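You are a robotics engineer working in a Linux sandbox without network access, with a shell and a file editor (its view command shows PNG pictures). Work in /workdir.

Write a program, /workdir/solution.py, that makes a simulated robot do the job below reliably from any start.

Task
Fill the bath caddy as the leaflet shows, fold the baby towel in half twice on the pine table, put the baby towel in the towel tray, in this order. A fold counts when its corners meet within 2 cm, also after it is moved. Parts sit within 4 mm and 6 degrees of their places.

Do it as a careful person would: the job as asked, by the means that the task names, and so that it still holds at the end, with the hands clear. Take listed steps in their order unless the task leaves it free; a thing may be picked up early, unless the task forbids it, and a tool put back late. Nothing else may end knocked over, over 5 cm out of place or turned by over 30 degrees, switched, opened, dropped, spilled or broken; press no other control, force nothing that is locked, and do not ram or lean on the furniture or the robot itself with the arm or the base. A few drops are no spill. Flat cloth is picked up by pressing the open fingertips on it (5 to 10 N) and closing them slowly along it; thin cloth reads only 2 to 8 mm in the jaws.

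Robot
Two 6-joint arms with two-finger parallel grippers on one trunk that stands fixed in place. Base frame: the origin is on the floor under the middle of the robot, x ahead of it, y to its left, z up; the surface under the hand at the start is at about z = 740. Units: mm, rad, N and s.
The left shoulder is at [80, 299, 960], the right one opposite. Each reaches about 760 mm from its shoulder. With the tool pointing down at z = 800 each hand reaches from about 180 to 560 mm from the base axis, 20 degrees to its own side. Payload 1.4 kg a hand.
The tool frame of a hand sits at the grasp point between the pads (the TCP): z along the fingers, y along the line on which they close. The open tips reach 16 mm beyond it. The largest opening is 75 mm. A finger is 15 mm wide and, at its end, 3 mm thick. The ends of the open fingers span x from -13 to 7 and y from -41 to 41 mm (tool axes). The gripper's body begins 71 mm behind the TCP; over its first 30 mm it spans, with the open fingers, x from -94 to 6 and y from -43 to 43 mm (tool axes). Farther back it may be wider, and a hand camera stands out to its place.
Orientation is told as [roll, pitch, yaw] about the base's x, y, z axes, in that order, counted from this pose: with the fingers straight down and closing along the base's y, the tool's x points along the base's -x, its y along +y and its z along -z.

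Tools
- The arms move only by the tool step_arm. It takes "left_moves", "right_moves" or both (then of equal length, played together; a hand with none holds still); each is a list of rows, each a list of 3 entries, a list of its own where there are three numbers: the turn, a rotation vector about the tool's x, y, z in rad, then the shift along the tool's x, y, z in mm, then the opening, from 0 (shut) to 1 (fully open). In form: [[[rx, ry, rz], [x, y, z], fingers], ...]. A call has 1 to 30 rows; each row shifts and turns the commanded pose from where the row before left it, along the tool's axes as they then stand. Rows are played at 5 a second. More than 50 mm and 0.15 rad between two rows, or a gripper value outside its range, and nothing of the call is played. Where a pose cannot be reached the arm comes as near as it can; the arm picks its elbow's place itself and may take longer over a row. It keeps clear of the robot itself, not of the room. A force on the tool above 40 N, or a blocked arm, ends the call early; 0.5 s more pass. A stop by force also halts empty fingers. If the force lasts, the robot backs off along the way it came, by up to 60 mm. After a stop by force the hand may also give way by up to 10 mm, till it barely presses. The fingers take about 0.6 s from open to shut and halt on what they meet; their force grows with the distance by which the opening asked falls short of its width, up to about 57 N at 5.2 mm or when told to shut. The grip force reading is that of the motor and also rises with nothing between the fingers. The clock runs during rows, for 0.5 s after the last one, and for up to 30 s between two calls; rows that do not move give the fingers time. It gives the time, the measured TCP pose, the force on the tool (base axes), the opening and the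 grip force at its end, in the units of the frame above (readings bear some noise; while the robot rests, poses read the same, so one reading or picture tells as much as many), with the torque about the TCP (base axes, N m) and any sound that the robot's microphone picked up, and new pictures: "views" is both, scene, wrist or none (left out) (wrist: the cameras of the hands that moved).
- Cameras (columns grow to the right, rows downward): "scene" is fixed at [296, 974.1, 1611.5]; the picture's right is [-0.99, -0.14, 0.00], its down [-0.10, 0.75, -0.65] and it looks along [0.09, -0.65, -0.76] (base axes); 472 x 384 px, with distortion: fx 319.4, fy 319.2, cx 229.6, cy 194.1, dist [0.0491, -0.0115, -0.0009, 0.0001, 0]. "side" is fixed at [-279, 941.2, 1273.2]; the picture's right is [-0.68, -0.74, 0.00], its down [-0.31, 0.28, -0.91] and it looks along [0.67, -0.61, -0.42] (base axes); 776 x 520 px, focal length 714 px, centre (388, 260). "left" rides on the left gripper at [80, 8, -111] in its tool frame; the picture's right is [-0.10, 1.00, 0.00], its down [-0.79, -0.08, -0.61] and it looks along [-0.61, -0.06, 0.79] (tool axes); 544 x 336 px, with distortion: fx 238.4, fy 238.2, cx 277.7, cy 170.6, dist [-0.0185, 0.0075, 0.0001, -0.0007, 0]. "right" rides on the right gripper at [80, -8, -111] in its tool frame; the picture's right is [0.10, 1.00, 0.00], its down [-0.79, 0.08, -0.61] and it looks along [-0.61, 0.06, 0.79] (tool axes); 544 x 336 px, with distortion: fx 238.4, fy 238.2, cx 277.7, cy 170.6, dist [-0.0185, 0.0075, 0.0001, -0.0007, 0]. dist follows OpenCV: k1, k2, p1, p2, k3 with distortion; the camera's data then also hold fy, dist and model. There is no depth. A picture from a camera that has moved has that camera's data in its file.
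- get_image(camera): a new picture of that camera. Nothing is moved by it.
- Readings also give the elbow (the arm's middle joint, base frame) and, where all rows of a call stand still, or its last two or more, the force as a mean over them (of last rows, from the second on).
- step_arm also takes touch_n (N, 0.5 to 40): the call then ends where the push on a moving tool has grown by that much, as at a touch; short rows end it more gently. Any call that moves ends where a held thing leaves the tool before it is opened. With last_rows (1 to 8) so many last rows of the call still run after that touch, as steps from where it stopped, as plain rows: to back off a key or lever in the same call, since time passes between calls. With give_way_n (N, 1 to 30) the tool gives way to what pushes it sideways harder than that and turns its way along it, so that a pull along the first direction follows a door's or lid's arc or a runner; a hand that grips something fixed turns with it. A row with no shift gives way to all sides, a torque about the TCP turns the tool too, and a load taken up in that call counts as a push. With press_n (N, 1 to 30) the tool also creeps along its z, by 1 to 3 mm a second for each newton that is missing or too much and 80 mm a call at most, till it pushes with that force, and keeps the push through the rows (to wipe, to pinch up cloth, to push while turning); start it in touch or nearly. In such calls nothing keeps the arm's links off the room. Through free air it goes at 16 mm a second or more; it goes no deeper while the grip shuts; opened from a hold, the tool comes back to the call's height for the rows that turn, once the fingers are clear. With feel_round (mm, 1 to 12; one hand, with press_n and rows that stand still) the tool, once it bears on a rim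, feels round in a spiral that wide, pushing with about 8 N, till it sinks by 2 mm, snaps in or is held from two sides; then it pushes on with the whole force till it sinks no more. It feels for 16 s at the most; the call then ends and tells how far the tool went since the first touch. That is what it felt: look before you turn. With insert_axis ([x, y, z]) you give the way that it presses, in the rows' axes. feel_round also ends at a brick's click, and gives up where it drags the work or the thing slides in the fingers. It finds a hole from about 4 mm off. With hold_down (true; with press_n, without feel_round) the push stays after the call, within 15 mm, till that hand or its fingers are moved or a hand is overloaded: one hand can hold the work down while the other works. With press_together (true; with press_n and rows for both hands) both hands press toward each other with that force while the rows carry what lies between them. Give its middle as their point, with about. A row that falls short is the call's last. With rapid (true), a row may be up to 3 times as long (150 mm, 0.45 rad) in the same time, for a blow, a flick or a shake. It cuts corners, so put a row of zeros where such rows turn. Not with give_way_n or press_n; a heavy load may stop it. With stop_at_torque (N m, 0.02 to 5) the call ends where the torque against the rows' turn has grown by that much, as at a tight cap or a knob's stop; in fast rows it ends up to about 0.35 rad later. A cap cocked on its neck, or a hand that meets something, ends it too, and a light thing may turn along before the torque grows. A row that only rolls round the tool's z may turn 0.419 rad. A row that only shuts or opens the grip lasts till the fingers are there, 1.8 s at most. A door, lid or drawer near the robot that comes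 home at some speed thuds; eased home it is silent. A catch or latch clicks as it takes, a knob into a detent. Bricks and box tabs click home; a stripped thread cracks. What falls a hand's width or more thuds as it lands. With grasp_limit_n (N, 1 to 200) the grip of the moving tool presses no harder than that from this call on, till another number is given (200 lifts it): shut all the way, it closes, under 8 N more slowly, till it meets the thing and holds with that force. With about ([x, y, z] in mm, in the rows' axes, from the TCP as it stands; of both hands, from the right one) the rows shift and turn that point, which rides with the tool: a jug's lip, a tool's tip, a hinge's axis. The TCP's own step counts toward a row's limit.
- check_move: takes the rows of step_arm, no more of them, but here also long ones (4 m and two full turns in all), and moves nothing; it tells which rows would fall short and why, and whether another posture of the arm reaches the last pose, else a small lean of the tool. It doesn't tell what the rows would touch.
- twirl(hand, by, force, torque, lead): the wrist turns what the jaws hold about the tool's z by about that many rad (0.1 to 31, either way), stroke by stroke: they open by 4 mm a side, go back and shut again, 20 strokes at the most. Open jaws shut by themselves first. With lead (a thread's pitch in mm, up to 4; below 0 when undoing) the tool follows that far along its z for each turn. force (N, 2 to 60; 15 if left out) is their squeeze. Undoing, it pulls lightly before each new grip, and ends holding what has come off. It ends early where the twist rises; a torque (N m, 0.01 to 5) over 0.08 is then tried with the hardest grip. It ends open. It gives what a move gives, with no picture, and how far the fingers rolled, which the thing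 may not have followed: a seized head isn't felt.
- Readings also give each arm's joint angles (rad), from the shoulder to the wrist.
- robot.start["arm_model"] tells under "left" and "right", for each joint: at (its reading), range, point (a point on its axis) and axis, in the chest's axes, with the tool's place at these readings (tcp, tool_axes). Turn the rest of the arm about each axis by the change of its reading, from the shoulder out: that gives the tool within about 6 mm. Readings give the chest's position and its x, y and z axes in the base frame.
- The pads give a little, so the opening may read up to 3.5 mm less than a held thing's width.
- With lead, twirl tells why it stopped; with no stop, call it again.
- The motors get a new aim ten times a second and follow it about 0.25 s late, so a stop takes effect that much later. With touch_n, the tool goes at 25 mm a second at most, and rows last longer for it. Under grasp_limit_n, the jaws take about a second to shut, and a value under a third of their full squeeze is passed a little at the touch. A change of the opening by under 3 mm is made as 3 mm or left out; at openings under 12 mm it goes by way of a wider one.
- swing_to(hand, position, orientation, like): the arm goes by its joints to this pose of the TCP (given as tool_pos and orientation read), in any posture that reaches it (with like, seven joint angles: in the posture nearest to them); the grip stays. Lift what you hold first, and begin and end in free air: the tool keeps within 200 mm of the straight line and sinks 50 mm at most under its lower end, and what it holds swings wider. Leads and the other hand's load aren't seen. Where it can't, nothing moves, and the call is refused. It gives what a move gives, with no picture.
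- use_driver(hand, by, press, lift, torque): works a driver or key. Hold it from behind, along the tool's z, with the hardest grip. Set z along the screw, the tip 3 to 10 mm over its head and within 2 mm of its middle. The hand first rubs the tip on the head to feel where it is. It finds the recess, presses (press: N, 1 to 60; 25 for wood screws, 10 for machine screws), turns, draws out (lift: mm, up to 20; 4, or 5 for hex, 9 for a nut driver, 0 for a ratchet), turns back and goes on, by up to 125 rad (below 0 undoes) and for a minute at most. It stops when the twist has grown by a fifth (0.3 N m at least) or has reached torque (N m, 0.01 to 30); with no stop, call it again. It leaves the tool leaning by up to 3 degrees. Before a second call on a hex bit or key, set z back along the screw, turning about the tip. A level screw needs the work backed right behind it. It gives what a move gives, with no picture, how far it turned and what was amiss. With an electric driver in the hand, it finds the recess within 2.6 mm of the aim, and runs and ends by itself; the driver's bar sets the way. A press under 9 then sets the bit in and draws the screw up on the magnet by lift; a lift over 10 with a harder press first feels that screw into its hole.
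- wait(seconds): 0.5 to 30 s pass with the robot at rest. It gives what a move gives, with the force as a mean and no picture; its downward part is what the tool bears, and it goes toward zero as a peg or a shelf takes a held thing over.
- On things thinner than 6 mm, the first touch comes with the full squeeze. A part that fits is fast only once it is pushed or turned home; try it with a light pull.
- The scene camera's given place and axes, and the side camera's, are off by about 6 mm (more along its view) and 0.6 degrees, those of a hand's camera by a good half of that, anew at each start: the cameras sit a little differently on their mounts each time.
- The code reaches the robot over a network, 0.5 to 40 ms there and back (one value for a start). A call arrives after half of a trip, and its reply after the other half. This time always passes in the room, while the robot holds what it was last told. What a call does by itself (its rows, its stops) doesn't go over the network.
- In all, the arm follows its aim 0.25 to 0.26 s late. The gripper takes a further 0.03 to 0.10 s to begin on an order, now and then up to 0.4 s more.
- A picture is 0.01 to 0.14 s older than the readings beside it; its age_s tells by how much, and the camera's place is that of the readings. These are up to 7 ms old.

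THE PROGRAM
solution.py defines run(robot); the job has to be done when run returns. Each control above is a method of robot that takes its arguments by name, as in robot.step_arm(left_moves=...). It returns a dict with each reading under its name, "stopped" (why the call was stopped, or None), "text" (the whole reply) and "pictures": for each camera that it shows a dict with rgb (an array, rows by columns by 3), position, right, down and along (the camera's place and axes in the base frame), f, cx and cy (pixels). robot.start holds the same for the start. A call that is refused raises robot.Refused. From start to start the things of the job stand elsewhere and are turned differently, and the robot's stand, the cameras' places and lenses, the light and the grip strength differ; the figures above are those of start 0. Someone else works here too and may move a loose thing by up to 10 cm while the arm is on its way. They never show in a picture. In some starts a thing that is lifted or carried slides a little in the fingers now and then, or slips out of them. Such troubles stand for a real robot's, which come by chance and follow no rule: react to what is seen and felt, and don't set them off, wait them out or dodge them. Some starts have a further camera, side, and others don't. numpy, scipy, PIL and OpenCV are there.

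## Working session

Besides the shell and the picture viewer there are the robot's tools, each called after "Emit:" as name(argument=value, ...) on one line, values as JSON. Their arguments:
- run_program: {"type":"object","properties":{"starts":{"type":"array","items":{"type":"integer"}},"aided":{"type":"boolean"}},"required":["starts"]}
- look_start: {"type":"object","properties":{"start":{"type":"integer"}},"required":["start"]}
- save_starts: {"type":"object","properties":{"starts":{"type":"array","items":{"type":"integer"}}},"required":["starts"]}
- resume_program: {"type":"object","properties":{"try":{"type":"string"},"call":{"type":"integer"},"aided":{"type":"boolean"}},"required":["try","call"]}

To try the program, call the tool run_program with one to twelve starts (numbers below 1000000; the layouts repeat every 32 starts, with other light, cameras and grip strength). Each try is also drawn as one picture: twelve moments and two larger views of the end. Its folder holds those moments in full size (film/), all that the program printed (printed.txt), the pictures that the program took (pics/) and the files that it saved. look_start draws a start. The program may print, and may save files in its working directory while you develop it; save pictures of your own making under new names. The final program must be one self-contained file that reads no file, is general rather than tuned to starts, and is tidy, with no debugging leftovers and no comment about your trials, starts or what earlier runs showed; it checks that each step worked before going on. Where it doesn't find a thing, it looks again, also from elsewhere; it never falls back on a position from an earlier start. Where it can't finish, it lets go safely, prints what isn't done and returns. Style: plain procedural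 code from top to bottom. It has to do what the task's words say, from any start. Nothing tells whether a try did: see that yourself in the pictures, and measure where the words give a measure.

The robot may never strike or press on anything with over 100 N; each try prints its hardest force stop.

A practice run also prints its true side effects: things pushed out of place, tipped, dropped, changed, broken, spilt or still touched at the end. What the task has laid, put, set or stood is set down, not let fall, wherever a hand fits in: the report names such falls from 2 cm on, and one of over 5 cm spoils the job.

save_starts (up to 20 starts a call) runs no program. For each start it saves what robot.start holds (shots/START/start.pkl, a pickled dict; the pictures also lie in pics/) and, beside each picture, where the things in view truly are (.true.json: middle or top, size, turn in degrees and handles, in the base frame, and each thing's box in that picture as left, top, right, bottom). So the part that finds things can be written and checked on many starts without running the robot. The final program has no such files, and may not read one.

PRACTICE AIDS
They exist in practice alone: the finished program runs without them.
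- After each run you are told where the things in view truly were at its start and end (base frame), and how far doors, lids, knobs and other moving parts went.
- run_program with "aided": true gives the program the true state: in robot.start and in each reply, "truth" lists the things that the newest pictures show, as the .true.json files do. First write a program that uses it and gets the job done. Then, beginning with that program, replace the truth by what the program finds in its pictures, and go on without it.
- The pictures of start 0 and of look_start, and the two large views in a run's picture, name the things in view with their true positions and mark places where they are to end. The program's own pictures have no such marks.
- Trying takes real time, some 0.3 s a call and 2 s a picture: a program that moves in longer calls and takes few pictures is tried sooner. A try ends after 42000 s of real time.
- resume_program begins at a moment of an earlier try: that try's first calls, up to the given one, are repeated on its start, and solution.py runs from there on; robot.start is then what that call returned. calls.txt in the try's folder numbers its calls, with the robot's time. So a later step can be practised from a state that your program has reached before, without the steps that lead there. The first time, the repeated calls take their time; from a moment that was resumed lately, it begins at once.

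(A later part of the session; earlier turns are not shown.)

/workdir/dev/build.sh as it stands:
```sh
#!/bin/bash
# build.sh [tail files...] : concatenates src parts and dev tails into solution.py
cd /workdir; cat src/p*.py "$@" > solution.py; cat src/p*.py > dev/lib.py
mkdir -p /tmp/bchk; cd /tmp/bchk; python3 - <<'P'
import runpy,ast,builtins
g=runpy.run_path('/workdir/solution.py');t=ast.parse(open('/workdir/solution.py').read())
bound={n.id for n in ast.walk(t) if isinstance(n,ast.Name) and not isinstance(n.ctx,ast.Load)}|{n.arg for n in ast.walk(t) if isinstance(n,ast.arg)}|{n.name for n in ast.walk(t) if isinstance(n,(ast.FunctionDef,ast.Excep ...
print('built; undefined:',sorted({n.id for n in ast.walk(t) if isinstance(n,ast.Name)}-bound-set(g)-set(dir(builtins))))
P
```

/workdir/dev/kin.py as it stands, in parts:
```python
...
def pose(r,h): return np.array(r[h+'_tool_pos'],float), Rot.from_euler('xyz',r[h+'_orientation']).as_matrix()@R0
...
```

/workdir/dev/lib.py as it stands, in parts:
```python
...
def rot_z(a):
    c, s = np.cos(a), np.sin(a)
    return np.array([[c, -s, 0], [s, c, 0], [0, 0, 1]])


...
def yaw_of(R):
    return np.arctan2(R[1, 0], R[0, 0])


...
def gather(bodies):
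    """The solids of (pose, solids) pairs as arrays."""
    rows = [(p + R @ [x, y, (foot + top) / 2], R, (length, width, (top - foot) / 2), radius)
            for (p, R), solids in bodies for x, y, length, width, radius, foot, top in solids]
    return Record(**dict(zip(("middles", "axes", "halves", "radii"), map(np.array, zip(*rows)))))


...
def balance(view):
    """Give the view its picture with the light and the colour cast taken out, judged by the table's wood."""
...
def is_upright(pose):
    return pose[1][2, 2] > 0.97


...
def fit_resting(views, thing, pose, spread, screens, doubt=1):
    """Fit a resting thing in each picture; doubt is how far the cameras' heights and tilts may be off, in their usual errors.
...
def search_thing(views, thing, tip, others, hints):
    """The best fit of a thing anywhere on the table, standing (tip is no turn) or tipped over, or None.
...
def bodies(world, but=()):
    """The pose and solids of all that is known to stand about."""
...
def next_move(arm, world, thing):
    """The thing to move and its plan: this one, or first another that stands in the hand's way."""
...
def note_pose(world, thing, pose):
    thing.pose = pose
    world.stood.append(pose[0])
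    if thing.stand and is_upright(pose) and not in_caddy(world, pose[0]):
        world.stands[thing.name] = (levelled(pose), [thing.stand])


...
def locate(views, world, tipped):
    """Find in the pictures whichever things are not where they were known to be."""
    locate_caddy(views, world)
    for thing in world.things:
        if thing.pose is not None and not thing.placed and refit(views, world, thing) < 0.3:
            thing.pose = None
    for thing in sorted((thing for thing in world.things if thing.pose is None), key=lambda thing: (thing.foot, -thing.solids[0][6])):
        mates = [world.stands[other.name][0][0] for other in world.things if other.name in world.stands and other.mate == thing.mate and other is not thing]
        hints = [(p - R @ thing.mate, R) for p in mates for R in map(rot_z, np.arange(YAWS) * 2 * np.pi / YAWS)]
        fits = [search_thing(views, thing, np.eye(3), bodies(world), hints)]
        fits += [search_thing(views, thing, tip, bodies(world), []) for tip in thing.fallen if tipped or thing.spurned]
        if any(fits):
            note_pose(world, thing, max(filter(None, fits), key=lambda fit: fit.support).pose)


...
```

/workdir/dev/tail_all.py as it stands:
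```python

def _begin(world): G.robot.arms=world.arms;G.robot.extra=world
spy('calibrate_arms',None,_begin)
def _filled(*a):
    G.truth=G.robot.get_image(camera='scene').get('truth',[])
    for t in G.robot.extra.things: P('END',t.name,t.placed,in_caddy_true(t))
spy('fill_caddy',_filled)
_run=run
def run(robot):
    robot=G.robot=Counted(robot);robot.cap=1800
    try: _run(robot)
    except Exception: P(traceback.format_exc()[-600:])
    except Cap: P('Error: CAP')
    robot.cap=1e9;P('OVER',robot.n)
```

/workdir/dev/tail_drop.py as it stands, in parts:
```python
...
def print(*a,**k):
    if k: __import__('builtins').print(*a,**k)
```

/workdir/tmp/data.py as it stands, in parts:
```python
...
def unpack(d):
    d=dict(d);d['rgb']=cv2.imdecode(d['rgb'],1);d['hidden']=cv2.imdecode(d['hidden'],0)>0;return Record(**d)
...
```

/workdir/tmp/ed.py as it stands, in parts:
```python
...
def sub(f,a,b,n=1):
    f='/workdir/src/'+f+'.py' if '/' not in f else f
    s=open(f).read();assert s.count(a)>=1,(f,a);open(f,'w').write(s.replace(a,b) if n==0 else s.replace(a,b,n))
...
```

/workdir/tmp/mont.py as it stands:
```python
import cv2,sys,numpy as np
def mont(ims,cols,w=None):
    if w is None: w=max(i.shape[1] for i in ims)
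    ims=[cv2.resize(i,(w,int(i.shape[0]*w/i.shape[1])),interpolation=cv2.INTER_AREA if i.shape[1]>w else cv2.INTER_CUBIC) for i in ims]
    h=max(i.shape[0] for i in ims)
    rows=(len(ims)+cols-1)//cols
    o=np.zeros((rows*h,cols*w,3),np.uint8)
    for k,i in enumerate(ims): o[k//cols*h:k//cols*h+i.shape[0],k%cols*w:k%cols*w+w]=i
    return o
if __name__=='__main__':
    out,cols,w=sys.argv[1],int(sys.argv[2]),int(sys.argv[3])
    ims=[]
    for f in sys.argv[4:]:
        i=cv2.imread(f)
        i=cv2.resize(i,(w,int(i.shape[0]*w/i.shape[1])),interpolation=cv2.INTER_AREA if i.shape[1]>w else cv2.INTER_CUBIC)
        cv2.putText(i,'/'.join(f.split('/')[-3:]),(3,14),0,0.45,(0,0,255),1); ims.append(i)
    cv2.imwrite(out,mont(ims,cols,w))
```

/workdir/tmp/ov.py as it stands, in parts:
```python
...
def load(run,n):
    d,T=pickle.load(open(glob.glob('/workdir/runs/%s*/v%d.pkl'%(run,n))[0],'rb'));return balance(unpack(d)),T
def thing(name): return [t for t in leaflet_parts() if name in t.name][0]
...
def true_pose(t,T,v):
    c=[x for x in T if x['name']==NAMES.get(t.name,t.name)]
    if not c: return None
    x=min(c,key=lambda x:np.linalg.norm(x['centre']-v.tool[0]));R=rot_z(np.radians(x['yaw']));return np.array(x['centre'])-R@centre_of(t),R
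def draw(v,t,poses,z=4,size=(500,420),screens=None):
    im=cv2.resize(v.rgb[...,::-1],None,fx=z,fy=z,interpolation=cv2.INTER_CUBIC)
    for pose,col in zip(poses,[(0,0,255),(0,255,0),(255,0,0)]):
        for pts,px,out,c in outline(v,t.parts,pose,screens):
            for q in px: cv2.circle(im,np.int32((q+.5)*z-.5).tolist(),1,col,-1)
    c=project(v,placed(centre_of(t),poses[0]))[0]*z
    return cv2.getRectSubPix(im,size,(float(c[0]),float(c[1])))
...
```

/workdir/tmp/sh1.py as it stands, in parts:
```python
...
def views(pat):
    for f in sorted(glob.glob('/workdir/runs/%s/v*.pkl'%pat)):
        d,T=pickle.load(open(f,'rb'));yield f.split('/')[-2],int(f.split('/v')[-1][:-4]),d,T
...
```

```bash
cd /workdir && cat src/p4_things.py
```

```text
# ---------------------------------------------------------------- the things
# Each has its frame at the middle of its foot. A grip is the point that is held, how far the
# tips reach past it, the width there, the directions in which the jaws may close and how little
# it is liked. A release is a pose off the place that makes room for the hand, and how little it is liked.
# A thing with a socket stands in a hole; a flat one is set square by the jaws. A mate is the way to
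# the other thing in the same stand.

FLOOR = 6.0
YAWS = 24
ANY_WAY, ACROSS_Y, ACROSS_X = range(YAWS), (0, YAWS // 2), (YAWS // 4, 3 * YAWS // 4)


def new_thing(name, place, parts, solids, grips, **traits):
    traits = dict(dict(alike=YAWS, socket=False, flat=False, rim=34.0, foot=0.0, stand=None, mate=None, squeeze=35.0, sway=(12, 8, 25), releases=[], fallen=[rot_x(np.pi / 2)]), **traits)
    return Record(name=name, place=np.array([*place, FLOOR]), parts=parts, solids=solids, grips=grips,
                  points=np.vstack([points for points, _ in parts]), pose=None, placed=False, askew=False, alarms=0, spurned=[], **traits)


def bottle(name, colours, x, r, h):
    body = turned((2.7, 0.955 * r), (h - 40, 0.965 * r), (h - 31, 0.73 * r + 2.7), (h - 23.5, 0.36 * r + 6.4), (h - 18, 9.7))
    return new_thing(name, (x, 40), [(body, colours), (turned((h - 18, 12), (h - 2, 12), (h, 10)), "white")],
                     [(0, 0, r, r, r, 0, h - 32), (0, 0, *[r / 2 + 6.5] * 3, 0, h - 22), (0, 0, 12, 12, 12, 0, h)],
                     [((0, 0, z), 11, 2 * r, ANY_WAY, 0) for z in range(max(h - 48, 54), 52, -16)] + [((0, 0, h - 9), 8, 24, ANY_WAY, 4)], socket=True)


def divider(name, x):
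    return new_thing(name, (x, -29), [(plate(4, 73.2, 44.7) + 0.9 * UP, "teal")], [(0, 0, 2, 37, 0, 0, 46)],
                     [((0, 0, 35), 14, 4, ACROSS_X, 0)], alike=2, socket=True, rim=27.0, foot=6.0, stand=(0, 0, 9, 28, 0, -6, 15),
                     mate=(52, 0, 0), squeeze=45.0, fallen=[rot_y(np.pi / 2)])


def on_edge(half_width, roll):
    """The release of a thing that stands on one long edge of its foot."""
    edge = np.array([0, -half_width * np.sign(roll), 0])
    return (edge - rot_x(roll) @ edge, rot_x(roll)), 1 + 20 * roll ** 2


def leaflet_parts():
    """The things for the caddy, in the leaflet's order."""
    body = np.maximum(oval((0, 0, 13.7), (25.5, 18.7, 18.4)), [-99, -99, 0])
    return [
        divider("first divider", -55), divider("second divider", 21),
        new_thing("soap", (-93, -29), [(block(52, 36, (0, 12, 1.5), (3, 12, 0.6), (12, 12, 0), (23, 12, 1.9)), "lilac")],
                  [(0, 0, 26, 18, 10, 0, 24)], [((0, 0, 12), 8, 36, ACROSS_Y, 0), ((0, 0, 16), 5, 36, ACROSS_Y, 2), ((0, 0, 14), 5, 52, ACROSS_X, 1),
                                                ((0, 0, 14), 6, 54, [k for k in ANY_WAY if k % 12 in (4, 5, 7, 8)], 4), ((0, 0, 19), 3, 36, ACROSS_Y, 12)],
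                  alike=2, flat=True, squeeze=20.0, releases=[on_edge(16.5, roll) for roll in (-0.45, -0.3, -0.15, 0.15, 0.3, 0.45)]
                  + [((lift * UP, rot_y(-0.11)), lift ** 2 / 18) for lift in (9, 13, 17)]),
        new_thing("cream jar", (-17, -29), [(turned((34, 22.7), (44, 22.7), (46, 20.5)), "red"), (turned((1.4, 22.1), (34, 22.1)), "white")],
                  [(0, 0, 23, 23, 23, 0, 47)], [((0, 0, 38), 10, 46, ANY_WAY, 0)], fallen=[rot_x(np.pi / 2), rot_x(np.pi)]),
        new_thing("duck", (59, -29), [(body, "yellow"), (oval((11, 0, 37), [12] * 3), "yellow"), (oval((-21.3, 0, 25.6), [5.6] * 3), "yellow"),
                                      (oval((25.3, 0, 34.8), (4.9, 5.8, 2.6)), "orange")],
                  [(0, 0, 26, 19, 19, 0, 27), (11, 0, 12, 12, 12, 0, 49)],
                  [((0, 0, 14), 10, 37, ACROSS_Y, 0), ((11, 0, 37), 6, 24, [k for k in ANY_WAY if k % 12 not in (4, 5, 6, 7, 8)], 12),
                   ((0, 0, 15), 8, 51, ACROSS_X, 25)],
                  alike=1, squeeze=8.0, sway=(16, 16, 150), fallen=[rot_x(1.4), rot_x(-1.4)]),
        bottle("bath foam bottle", "yellow white", -101, 20, 125), bottle("shampoo bottle", "blue", -45, 18.5, 118),
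        bottle("body milk bottle", "pink white", 11, 17, 108), bottle("massage oil bottle", "green", 67, 15, 98),
        new_thing("hairbrush", (116, -35), [(oval((8.1, 0, 105), (8.1, 14, 14)), "white"), (oval((0, 0, 105), (6, 16, 16)), "beech"),
                                            (turned((1, 7.2), (79, 7.3), (89, 5.3)), "beech")],
                  [(0, 0, 7.5, 7.5, 7.5, 0, 88), (4, 0, 11, 15, 6, 88, 120)], [((4, 0, 104), 14, 20, ACROSS_X, 0)],
                  alike=1, socket=True, sway=(50, 25, 25), foot=5.0, stand=(0, 31, 22, 52, 0, -5, 27), mate=(0, 62, 0),
                  fallen=[rot_y(-np.pi / 2), rot_y(np.pi / 2)]),
        new_thing("thermometer", (116, 37), [(turned((9.5, 4.8), (13.5, 6.25), (99, 6.25), (102.5, 5), (104, 3.5)), "orange")], [(0, 0, 6.5, 6.5, 6.5, 0, 104)],
                  [((0, 0, 60), 12, 13, ANY_WAY, 0), ((0, 0, 88), 12, 13, ANY_WAY, 2)], socket=True, foot=5.0, stand=(0, 0, 22, 22, 22, -5, 27), mate=(0, 62, 0))]


CADDY_SOLIDS = [(0, 40, 133, 31, 0, 0, 40), (115, 0, 18, 71, 0, 0, 40), (0, -69, 133, 2, 0, 0, 33), (-131, 0, 2, 71, 0, 0, 33),
                *[(x, y, 7, 3.5, 0, 0, 33) for x in (-55, 21) for y in (-63.5, 5.5)]]
LEAFLET_SLOPE = 0.47
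LEAFLET_SOLID = (100, 0, 100, 212, 0, 0, 300)
ROBOT_SOLIDS = [(40, 0, 135, 450, 0, 780, 878), (60, 300, 55, 55, 50, 860, 1000), (60, -300, 55, 55, 50, 860, 1000)]


def is_upright(pose):
    return pose[1][2, 2] > 0.97


def probe_scores(views, probes, spots, turn):
    """How well points of known colours bear out each of some places, for a thing turned so."""
    total, count = np.zeros(len(spots)), np.full(len(spots), 0.4)
    for view in views:
        for points, colours in probes:
            pixels = project(view, spots[:, None] + points @ turn.T).reshape(len(spots), -1, 2)
            seen = in_sight(view, pixels) / (len(points) * len(probes))
            total += (sample(colour_map(view, colours), pixels) * seen).sum(1)
            count += seen.sum(1)
    return total / count


def grid(centre, half_x, half_y, step):
    return centre + np.array([[x, y, 0] for x in np.arange(-half_x, half_x + 1, step) for y in np.arange(-half_y, half_y + 1, step)])


def colour_spots(views, thing, height, known):
    """Places near which a picture shows a patch of the thing's colour, of about its size, each with that picture."""
    points, colours = thing.parts[0]
    size = np.sort(np.ptp(points, axis=0))[1:].prod()
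    spots = []
    for view in views:
        patch = (colour_map(view, colours.split()[0]) > 0.5) & ~view.hidden
        _, _, stats, middles = cv2.connectedComponentsWithStats(cv2.morphologyEx(np.uint8(patch), cv2.MORPH_OPEN, np.ones((2, 2))))
        for area, spot in zip(stats[1:, 4], on_level(view, middles, TABLE + height)[1:]):
            share = area * (np.linalg.norm(spot - view.p) / view.focal[0]) ** 2 / size
            if area > 14 and 0.06 < share < 5 and 130 < spot[0] < 860 and -150 < spot[1] < 1000:
                spots.append((min(share, 1) - screened(view.p, 3 * spot[None] - 2 * view.p, known)[0], spot, view))
    chosen = []
    for _, spot, view in sorted(spots, key=lambda item: -item[0]):
        if all(np.linalg.norm(spot - other) > 25 or view is not seen_in for other, seen_in in chosen):
            chosen.append((spot, view))
    return chosen[:18]


def colour_probes(thing):
    """Points spread through each part of a thing, with its colours."""
    random = np.random.default_rng(0)
    return [(random.dirichlet(np.full(len(points), 1.0 / len(points)), 30) @ points, colours) for points, colours in thing.parts]


def fit_resting(views, thing, pose, spread, screens, doubt=1):
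    """Fit a resting thing in each picture; doubt is how far the cameras' heights and tilts may be off, in their usual errors.
    Gives the best picture's pose and share, the most points in sight, and how much all the pictures together speak for it."""
    tilt, rise = (5 * doubt, 1.5 * doubt) if is_upright(pose) else (120, 4)
    fits = [fit_outline([view], thing.parts, pose, freedom(pose, [spread, spread, rise], [tilt, tilt, 150]), screens, (12, 8, 5, 3, 2, 2))
            for view in views if in_sight(view, project(view, placed(thing.points, pose))).any()]
    pose, share, _ = max(fits, key=lambda fit: (fit[1] - 0.3) * min(fit[2], 70), default=(pose, 0, 0))
    return Record(pose=pose, share=share, count=max((fit[2] for fit in fits), default=0),
                  support=sum((fit[1] - 0.3) * min(fit[2], 70) for fit in fits))


def turned_round(thing, pose):
    """The pose in which a thing's first part stays where it is, and the others lie on its other side."""
    return compose(pose, (thing.parts[0][0].mean(0) * [2, 2, 0], rot_z(np.pi)))


def search_thing(views, thing, tip, others, hints):
    """The best fit of a thing anywhere on the table, standing (tip is no turn) or tipped over, or None.
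    Hints are poses that are likely."""
    standing = tip[2, 2] > 0.9
    lift = thing.foot if standing else -(thing.points @ tip[2]).min()
    middle, solids = thing.parts[0][0].mean(0), gather(others)
    probes = colour_probes(thing)
    yaws = np.linspace(0, 2 * np.pi / (thing.alike if standing else 1), 1 if standing and thing.alike == YAWS else YAWS, endpoint=False)

    def is_free(pose):
        return clearance(np.array([[*placed(middle, pose), 0]]), solids) > 2

    def best_fit(poses, least):
        fits = [fit_resting(views, thing, pose, 10, gather(others + [(pose, [thing.stand])]) if standing and thing.stand else solids) for pose in poses]
        return max((fit for fit in fits if is_free(fit.pose) and fit.share > least and fit.support > 6), key=lambda fit: fit.support, default=None)

    hinted, guesses = best_fit(hints, 0.6), []
    if hinted and hinted.support > 15:
        return hinted
    for spot, view in colour_spots(views, thing, lift + middle @ tip[2], solids):
        options = []
        for turn in (rot_z(yaw) @ tip for yaw in yaws):
            spots = grid(np.r_[(spot - turn @ middle)[:2], TABLE + lift], *[21 if len(yaws) > 1 else 48] * 2, 3)
            scores = probe_scores(views, probes, spots, turn) + probe_scores([view], probes, spots, turn)
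            options.append((scores.max(), (spots[scores.argmax()], turn)))
        guesses += sorted((option for option in options if is_free(option[1])), key=lambda item: -item[0])[:3]
    likely = [pose for score, pose in sorted(guesses, key=lambda item: -item[0])[:14] if score > 0.5]
    return best_fit(likely + [hinted.pose] if hinted else likely, 0.45)


def find_leaflet(views):
    """The pose of the leaflet's foot: white above it, wood before and beside it."""
    margin = [[LEAFLET_SLOPE * z, y, z] for z in (7, 14) for y in range(-200, 201, 25)] + [[LEAFLET_SLOPE * z, y, z] for z in (40, 80, 120) for y in (-203, 203)]
    wood = [[-9, y, 0] for y in range(-200, 201, 25)] + [[x, y, 0] for x in (0, 5, 10, 15) for y in (-222, 222)]
    probes = [(np.array(margin, float), "white"), (np.array(wood, float), "pine")]
    spots = grid(np.array([700, 400, TABLE]), 200, 300, 10)
    scores = [(probe_scores(views, probes, spots, rot_z(yaw)), yaw) for yaw in np.radians(np.arange(-36, 37, 3))]
    best, yaw = max(scores, key=lambda item: item[0].max())
    return (spots[best.argmax()], rot_z(yaw)), best.max()
```

```bash
cd /workdir && ls runs/135_start339 | head -40; cat dev/spy.py | head -120; cat tmp/b5.py
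```

```text
calls.txt
film
film.png
land.txt
log.txt
pics
printed.txt
solution.py
state142.pkl
state219.pkl
state97.pkl
v10.pkl
v100.pkl
v103.pkl
v106.pkl
v111.pkl
v114.pkl
v117.pkl
v120.pkl
v123.pkl
v13.pkl
v142.pkl
v145.pkl
v148.pkl
v151.pkl
v156.pkl
v159.pkl
v16.pkl
v162.pkl
v165.pkl
v171.pkl
v188.pkl
v19.pkl
v202.pkl
v219.pkl
v22.pkl
v222.pkl
v225.pkl
v228.pkl
v235.pkl

# ---- dev logging by wrapping
import functools,traceback
NAMES={'first divider':'caddy divider','second divider':'caddy divider','soap':'baby soap','duck':'little duck','thermometer':'bath thermometer','hairbrush':'baby hairbrush'}
G=Record(robot=None,truth=[],world=None,pic=0)
def true_of(thing,near=None):
    c=[t for t in G.truth if t['name']==NAMES.get(thing.name,thing.name)]
    if not c: return None
    return min(c,key=lambda t:np.linalg.norm(np.array(t['centre'])-near)) if near is not None else c[0]
def centre_of(thing):
    pts=np.vstack([p for p,_ in thing.parts]);c=pts.max(0)/2+(0.5 if 'jar' in thing.name else -.5 if 'brush' in thing.name else .2 if 'divider' in thing.name else 0)
    return c*[0,0,1]+([3,0,0] if 'brush' in thing.name else 0)
def err(thing,pose):
    if pose is None: return 'None'
    c=placed(centre_of(thing),pose);t=true_of(thing,c)
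    if t is None: return 'notruth'
    e=c-t['centre'];s='e%.0f,%.0f,%.0f'%tuple(e)
    if thing.alike<3: s+=' y%.0f'%np.degrees(wrap(yaw_of(pose[1])-np.radians(t['yaw']),2*np.pi/thing.alike))
    return s+' t%.0f/%s'%(np.degrees(np.arccos(min(pose[1][2,2],1))),t.get('tilt'))
def in_caddy_true(thing):
    c=[t for t in G.truth if t['name']=='bath caddy']
    if not c: return 'nocaddy'
    c=c[0];cp=(np.array([*c['centre'][:2],740.]),rot_z(np.radians(c['yaw'])));pl=place_of(cp,thing);w=placed(centre_of(thing),pl);t=true_of(thing,w)
    if t is None: return 'unseen'
    return 'TRUE off %s yaw %.0f tilt %s'%((t['centre']-w)@cp[1],np.degrees(wrap(np.radians(t['yaw']-c['yaw']),2*np.pi/thing.alike)) if thing.alike<3 else 0,t.get('tilt'))
def spy(name,after=None,before=None):
    f=globals()[name]
    @functools.wraps(f)
    def g(*a,**k):
        if before: before(*a,**k)
        r=f(*a,**k)
        if after: after(r,*a,**k)
        return r
    globals()[name]=g
LASTFIT=[]
def _look(r,arm):
    G.truth=G.robot.last.get('truth',[]);G.view=r;r.n=G.robot.n
    if KEEP: pickle.dump((pack(r),G.truth),open('v%d.pkl'%r.n,'wb'))
KEEP=True
def pack(v):
    d={k:x for k,x in vars(v).items() if k in('rgb','hidden','p','R','focal','centre','dist','tool','angles')};d['rgb']=cv2.imencode('.png',v.rgb)[1];d['hidden']=cv2.imencode('.png',v.hidden.astype(np.uint8))[1];return d
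spy('look',_look)
spy('fit_outline',lambda r,*a,**k:LASTFIT.append('s%.2f n%d'%r[1:]))
spy('fit_caddy',lambda r,*a,**k:LASTFIT.append('cs%.2f n%d'%r[1:3]))
V=1
def _refit(r,views,world,thing,*a):
    if thing is G.thing or r<.3: P('  refit',G.robot.n,thing.name,'%.2f'%r,LASTFIT[-1],err(thing,thing.pose))
G.thing=None
spy('refit',_refit)
spy('see_in_hand',lambda r,view,world,thing,grasp,held:P('  SLID' if r[1] else '  hand',G.robot.n,LASTFIT[-2:],err(thing,compose(view.tool,r[0])),'d',r[0][0]-held[0],rot_vector(r[0][1]@held[1].T)*1e3,'w',G.robot.arms[0].width),lambda *a:LASTFIT.clear())
spy('likeliest_error',lambda r,ray,misses,rim:P('  AIM',r,len(misses)) if misses else None)
def _sb(arm,p,R,about,depth): G.m0=miss(arm,p,R,about)
spy('sink',lambda r,arm,p,R,about,depth:P('  SINK',G.robot.n,'h %.1f'%(depth-1+r[2]),'miss',G.m0,'at',r[:2],'end',-miss(arm,p,R,about)[:2]),_sb)
spy('see_caddy',lambda r,view,world,caddy,*a:P('  caddy',LASTFIT[-1],(r[0]-caddy[0],rot_vector(r[1]@caddy[1].T)*1e3)))
spy('move',lambda r,arm,p,R,back=None,**k:P('  move',G.robot.n,r) if back is not None and np.linalg.norm(r)>2 else None)
def _nm(r,arm,world,thing):
    m,pl=r;G.thing=m;P('PLAN',G.robot.n,m.name,'final' if pl.final else pl.goal[0],'c%.0f'%pl.cost,pl.grasp.key[:2],'l%.1f'%LEANS[pl.grasp.key[2]],m.pose[0])
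spy('next_move',_nm)
spy('pick_up',lambda r,arm,world,thing,grasp:P(' picked',G.robot.n,r is not None,'w',arm.width,LASTFIT[-1:],None if r is None else (placed(thing.pose[0],invert(tool_pose(arm)))-r[0])))
spy('let_go',None,lambda arm,world,thing,grasp:P(' letgo',G.robot.n,'z %.1f'%(thing.pose[0][2]-744),G.robot.last.get(arm.hand+'_force')))
spy('sits_right',lambda r,views,world,thing,lee:P(' SITS' if len(views)==1 else ' FINAL',G.robot.n,thing.name,r,LASTFIT[-1],None if thing.pose is None else (placed(centre_of(thing),compose(invert(world.caddy),thing.pose))-thing.place-centre_of(thing),round(np.degrees(wrap(yaw_of(thing.pose[1])-yaw_of(world.caddy[1])))),'t%.0f'%np.degrees(np.arccos(min(thing.pose[1][2,2],1)))),in_caddy_true(thing)))
def _survey(r,arm,world):
    G.truth=G.robot.get_image(camera='scene').get('truth',[])
    P('survey',G.robot.n,[(t.name[:5],err(t,t.pose)) for t in world.things if not t.placed],world.leaflet[0])
spy('survey',_survey)
spy('fill_in',None,lambda arm,world,thing:P('==',thing.name,'mark',mark(G.robot)))
def started(robot):
    import os,glob
    G.robot=robot
def auto_resume(robot):
    """find the state file of the resumed moment from RESUME table"""
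    import glob,os
    p=np.array(robot.start['left_tool_pos']);best=None
    for run,n in RESUME:
        r,L,Rt=resume(robot,run,n);d=np.linalg.norm(forward(as_drawn(L),L.q)[0]-p)
        if best is None or d<best[0]: best=(d,r,L,Rt,run,n)
    P('resumed',best[0],best[4:]);G.robot=best[1]
    for a in best[2:4]: a.robot=best[1]
    return best[1:4]
_follow=follow
def follow(*tracks,**k):
    r=_follow(*tracks,**k);arm,ps=tracks[0]
    if arm.hand=='left' and G.thing is not None:
        e=forward(arm,ps[-1]+arm.offsets)[0]-tool_pose(arm)[0]
        if k.get('settle'): print(json.dumps([G.robot.n,list(ps[-1]),list(ps[-5]),list(arm.q),list(arm.command),list(gear_angles(arm)),list(e)]),file=_g,flush=True)
    return r
_g=open('land.txt','w')

spy('recover',None,lambda arm,world:P('RECOVER',G.robot.n,G.thing.name,str(sys.exc_info()[1])[:90],tool_pose(arm)[0],[(t['centre'],t.get('tilt'),t.get('yaw')) for t in G.robot.get_image(camera='scene').get('truth',[]) if t['name']==NAMES.get(G.thing.name,G.thing.name)]))

spy('regain_command',None,lambda arm,reply:P('REGAIN',G.robot.n,arm.hand,reply['stopped'],(arm.command-arm.q)*1e3))
def renew(world):
    for t,n in zip(world.things,leaflet_parts()):
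        for k,v in vars(n).items():
            if k not in('pose','placed','askew','alarms','spurned'): setattr(t,k,v)
    world.eased=getattr(world,'eased',False)
from ov import *
import re,time,lib
bad=0;tot=0;t0=time.time()
for d in sorted(sum((glob.glob('/workdir/runs/%s_*'%r) for r in sys.argv[2:]),[]))[int(sys.argv[1])::2]:
    L=open(d+'/log.txt').read();m=re.search(r'survey (\d+)',L)
    st=sorted(glob.glob(d+'/state*.pkl'),key=lambda f:int(f.split('state')[1][:-4]))
    if not m or not st: continue
    e=int(m.group(1));ns=[k for k in sorted(int(f.split('/v')[-1][:-4]) for f in glob.glob(d+'/v*.pkl')) if k<=e][-10:]
    V=[pickle.load(open(d+'/v%d.pkl'%n,'rb')) for n in ns]
    i=[k for k,(v,T) in enumerate(V) if np.linalg.norm(v['tool'][0]-SURVEY[0][0])<25]
    if not i: continue
    TT=sum([T for v,T in V],[]);V=V[i[-1]:i[-1]+4];views=[balance(unpack(v)) for v,T in V]
    w=pickle.load(open(st[0],'rb'))[1];w.things=leaflet_parts();w.stands={};w.stood=[]
    locate(views,w,False);tot+=1
    for t in w.things:
        p=true_pose(t,TT,Record(tool=t.pose or (np.zeros(3),)))
        if p is None: continue
        dy=t.pose and (0 if t.alike==YAWS else wrap(yaw_of(t.pose[1])-yaw_of(p[1]),2*np.pi/t.alike))
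        if t.pose is None or np.linalg.norm(t.pose[0]-p[0])>12 or abs(dy)>.3:
            bad+=1;print(d[-12:],t.name,p[0].round(),t.pose and ((t.pose[0]-p[0]).round(),round(np.degrees(dy))))
print(bad,tot,time.time()-t0)
```

```bash
cd /workdir/tmp && cat ov.py | head -60; ls ../runs/135_start339/v2[3-9]*.pkl; grep -l RECOVER ../runs/1[1-3]*/log.txt | wc -l; grep -h RECOVER ../runs/1[1-3]*/log.txt | cut -c1-200 | grep slipped
```

```text
from data import *
from mont import mont
NAMES={'first divider':'caddy divider','second divider':'caddy divider','soap':'baby soap','duck':'little duck','thermometer':'bath thermometer','hairbrush':'baby hairbrush'}
def load(run,n):
    d,T=pickle.load(open(glob.glob('/workdir/runs/%s*/v%d.pkl'%(run,n))[0],'rb'));return balance(unpack(d)),T
def thing(name): return [t for t in leaflet_parts() if name in t.name][0]
def centre_of(thing):
    pts=np.vstack([p for p,_ in thing.parts]);c=pts.max(0)/2+(0.5 if 'jar' in thing.name else -.5 if 'brush' in thing.name else .2 if 'divider' in thing.name else 0)
    return c*[0,0,1]+([3,0,0] if 'brush' in thing.name else 0)
def true_pose(t,T,v):
    c=[x for x in T if x['name']==NAMES.get(t.name,t.name)]
    if not c: return None
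    x=min(c,key=lambda x:np.linalg.norm(x['centre']-v.tool[0]));R=rot_z(np.radians(x['yaw']));return np.array(x['centre'])-R@centre_of(t),R
def draw(v,t,poses,z=4,size=(500,420),screens=None):
    im=cv2.resize(v.rgb[...,::-1],None,fx=z,fy=z,interpolation=cv2.INTER_CUBIC)
    for pose,col in zip(poses,[(0,0,255),(0,255,0),(255,0,0)]):
        for pts,px,out,c in outline(v,t.parts,pose,screens):
            for q in px: cv2.circle(im,np.int32((q+.5)*z-.5).tolist(),1,col,-1)
    c=project(v,placed(centre_of(t),poses[0]))[0]*z
    return cv2.getRectSubPix(im,size,(float(c[0]),float(c[1])))
if __name__=='__main__':
    ims=[]
    for a in sys.argv[2:]:
        n,name=a.split(':');v,T=load(sys.argv[1],int(n));t=thing(name);p=true_pose(t,T,v)
        f=fit_outline([v],t.parts,p,freedom(p,[5,5,3],[5,5,50]),None)
        print(a,f[0][0]-p[0],f[1:]);ims.append(draw(v,t,[p,f[0]]))
    cv2.imwrite('/workdir/tmp/a.png',mont(ims,4))
../runs/135_start339/v235.pkl
../runs/135_start339/v240.pkl
../runs/135_start339/v247.pkl
../runs/135_start339/v25.pkl
../runs/135_start339/v251.pkl
../runs/135_start339/v255.pkl
../runs/135_start339/v259.pkl
../runs/135_start339/v263.pkl
../runs/135_start339/v266.pkl
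../runs/135_start339/v269.pkl
../runs/135_start339/v277.pkl
../runs/135_start339/v28.pkl
../runs/135_start339/v281.pkl
../runs/135_start339/v285.pkl
../runs/135_start339/v289.pkl
15
RECOVER 194 soap it slipped out of the fingers [392.8 515.6 806.5] [([393.0, 520.0, 752.0], 0, 119.0)]
RECOVER 240 soap it slipped out of the fingers [533.1 630.  812.5] [([532.0, 638.0, 752.0], 0, 146.0)]
```

```bash
cd /workdir/tmp && cat > f1.py <<'EOF'
from ov import *
import lib
d='/workdir/runs/135_start339'
for ns in ([247,251,255,259],[277,281,285,289]):
    V=[pickle.load(open(d+'/v%d.pkl'%n,'rb')) for n in ns];views=[balance(unpack(v)) for v,T in V]
    w=pickle.load(open(d+'/state219.pkl','rb'))[1]
    t=w.things[2];t.pose=None
    TT=sum([T for v,T in V],[]);p=true_pose(t,TT,views[0]);print('true',p[0],yaw_of(p[1]))
    for tip in [np.eye(3)]+t.fallen:
        f=search_thing(views,t,tip,bodies(w),[])
        print(f and (f.pose[0].round(),round(f.share,2),f.count,round(f.support,1)))
        if f:
            for v in views:
                g=fit_resting([v],t,f.pose,10,gather(bodies(w)));print('    ',g.pose[0].round(),round(g.share,2),g.count)
    f=fit_resting(views,t,p,10,gather(bodies(w)));print('from truth',f.pose[0].round(),f.share,f.count,f.support)
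ims=[draw(v,t,[p],4,(300,300)) for v in views]
cv2.imwrite('a.png',mont(ims,4))
EOF
python f1.py
```

```text
true [532.  638.  740.5] 2.548180707911721
(array([530., 641., 740.]), np.float64(0.98), 49, np.float64(91.9))
     [529. 635. 740.] 0.94 35
     [536. 642. 740.] 1.0 29
     [530. 641. 741.] 0.95 44
     [536. 638. 740.] 0.94 49
(array([529., 649., 759.]), np.float64(0.95), 50, np.float64(93.3))
     [528. 639. 756.] 0.94 35
     [531. 650. 760.] 0.96 28
     [529. 648. 759.] 0.98 45
     [537. 642. 756.] 0.9 50
from truth [535. 637. 740.] 0.9387755102040817 49 102.9
true [551.  692.  740.5] 2.530727415391778
(array([556., 695., 740.]), np.float64(0.98), 49, np.float64(86.7))
     [554. 690. 740.] 0.97 35
     [556. 696. 740.] 1.0 29
     [552. 697. 740.] 0.98 40
     [556. 694. 740.] 0.98 49
(array([558., 698., 759.]), np.float64(0.98), 50, np.float64(101.5))
     [556. 696. 757.] 1.0 35
     [555. 703. 758.] 1.0 29
     [552. 702. 759.] 0.95 41
     [559. 699. 759.] 1.0 49
from truth [556. 694. 741.] 0.9795918367346939 49 105.1
```

View /workdir/tmp/a.png

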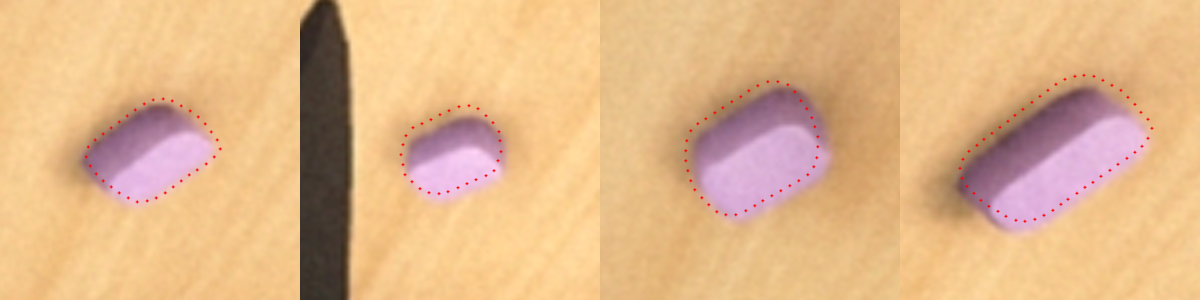

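```bash
cd /workdir/tmp && cat > e1.py <<'EOF'
from ed import *
sub('p6_caddy','''            note_pose(world, thing, max(filter(None, fits), key=lambda fit: fit.support).pose)''',
'''            odds = min(0.6 + 0.14 * len(thing.spurned), 1)
            note_pose(world, thing, max(filter(None, fits), key=lambda fit: fit.support * (1 if is_upright(fit.pose) else odds)).pose)''')
EOF
python e1.py; cd ..; dev/build.sh dev/common.py dev/spy.py dev/spyt.py dev/tail_all.py; cd tmp; cat > f2.py <<'EOF'
from ov import *
import lib,time
d='/workdir/runs/135_start339'
S=pickle.load(open(d+'/state219.pkl','rb'));print([type(x) for x in S], type(S[0]))
w=S[1];L=S[0][0]
if isinstance(L,dict): L=Record(**L)
t=w.things[2]
for p in ([551,692],[600,650],[630,600],[600,720],[520,760],[650,500]):
  for yaw in (0,.8,1.6,2.53):
    t.pose=(np.array([*p,740.]),rot_z(yaw));t0=time.time()
    m,pl=next_move(L,w,t);print(p,yaw,m.name,round(pl.cost),pl.final,pl.grasp.key,round(time.time()-t0,1)) if np.isfinite(pl.cost) else print(p,yaw,'inf')
EOF
python f2.py
```

```text
built; undefined: ['RESUME']
[<class 'list'>, <class 'types.SimpleNamespace'>] <class 'list'>
[551, 692] 0 soap 15 True (1, 0, 22) 1.9
[551, 692] 0.8 soap 12 True (0, 0, 20) 1.8
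[551, 692] 1.6 soap 18 False (2, 18, 22) 3.8
[551, 692] 2.53 soap 19 False (3, 16, 21) 4.1
[600, 650] 0 soap 16 True (1, 0, 22) 1.8
[600, 650] 0.8 soap 12 True (1, 0, 21) 1.8
[600, 650] 1.6 soap 19 False (2, 18, 22) 3.4
[600, 650] 2.53 soap 23 False (2, 18, 21) 26.6
[630, 600] 0 soap 15 True (1, 0, 22) 1.8
[630, 600] 0.8 inf
[630, 600] 1.6 soap 19 False (2, 18, 22) 3.5
[630, 600] 2.53 soap 22 False (3, 16, 21) 23.7
[600, 720] 0 inf
[600, 720] 0.8 inf
[600, 720] 1.6 inf
[600, 720] 2.53 inf
[520, 760] 0 soap 20 False (3, 4, 22) 26.0
[520, 760] 0.8 soap 12 True (1, 0, 21) 1.7
[520, 760] 1.6 soap 20 False (3, 20, 22) 26.1
[520, 760] 2.53 soap 17 False (2, 18, 22) 3.5
[650, 500] 0 inf
[650, 500] 0.8 inf
[650, 500] 1.6 bath foam bottle 3 False (1, 0, 23) 7.3
[650, 500] 2.53 bath foam bottle 3 False (1, 0, 23) 7.1
```

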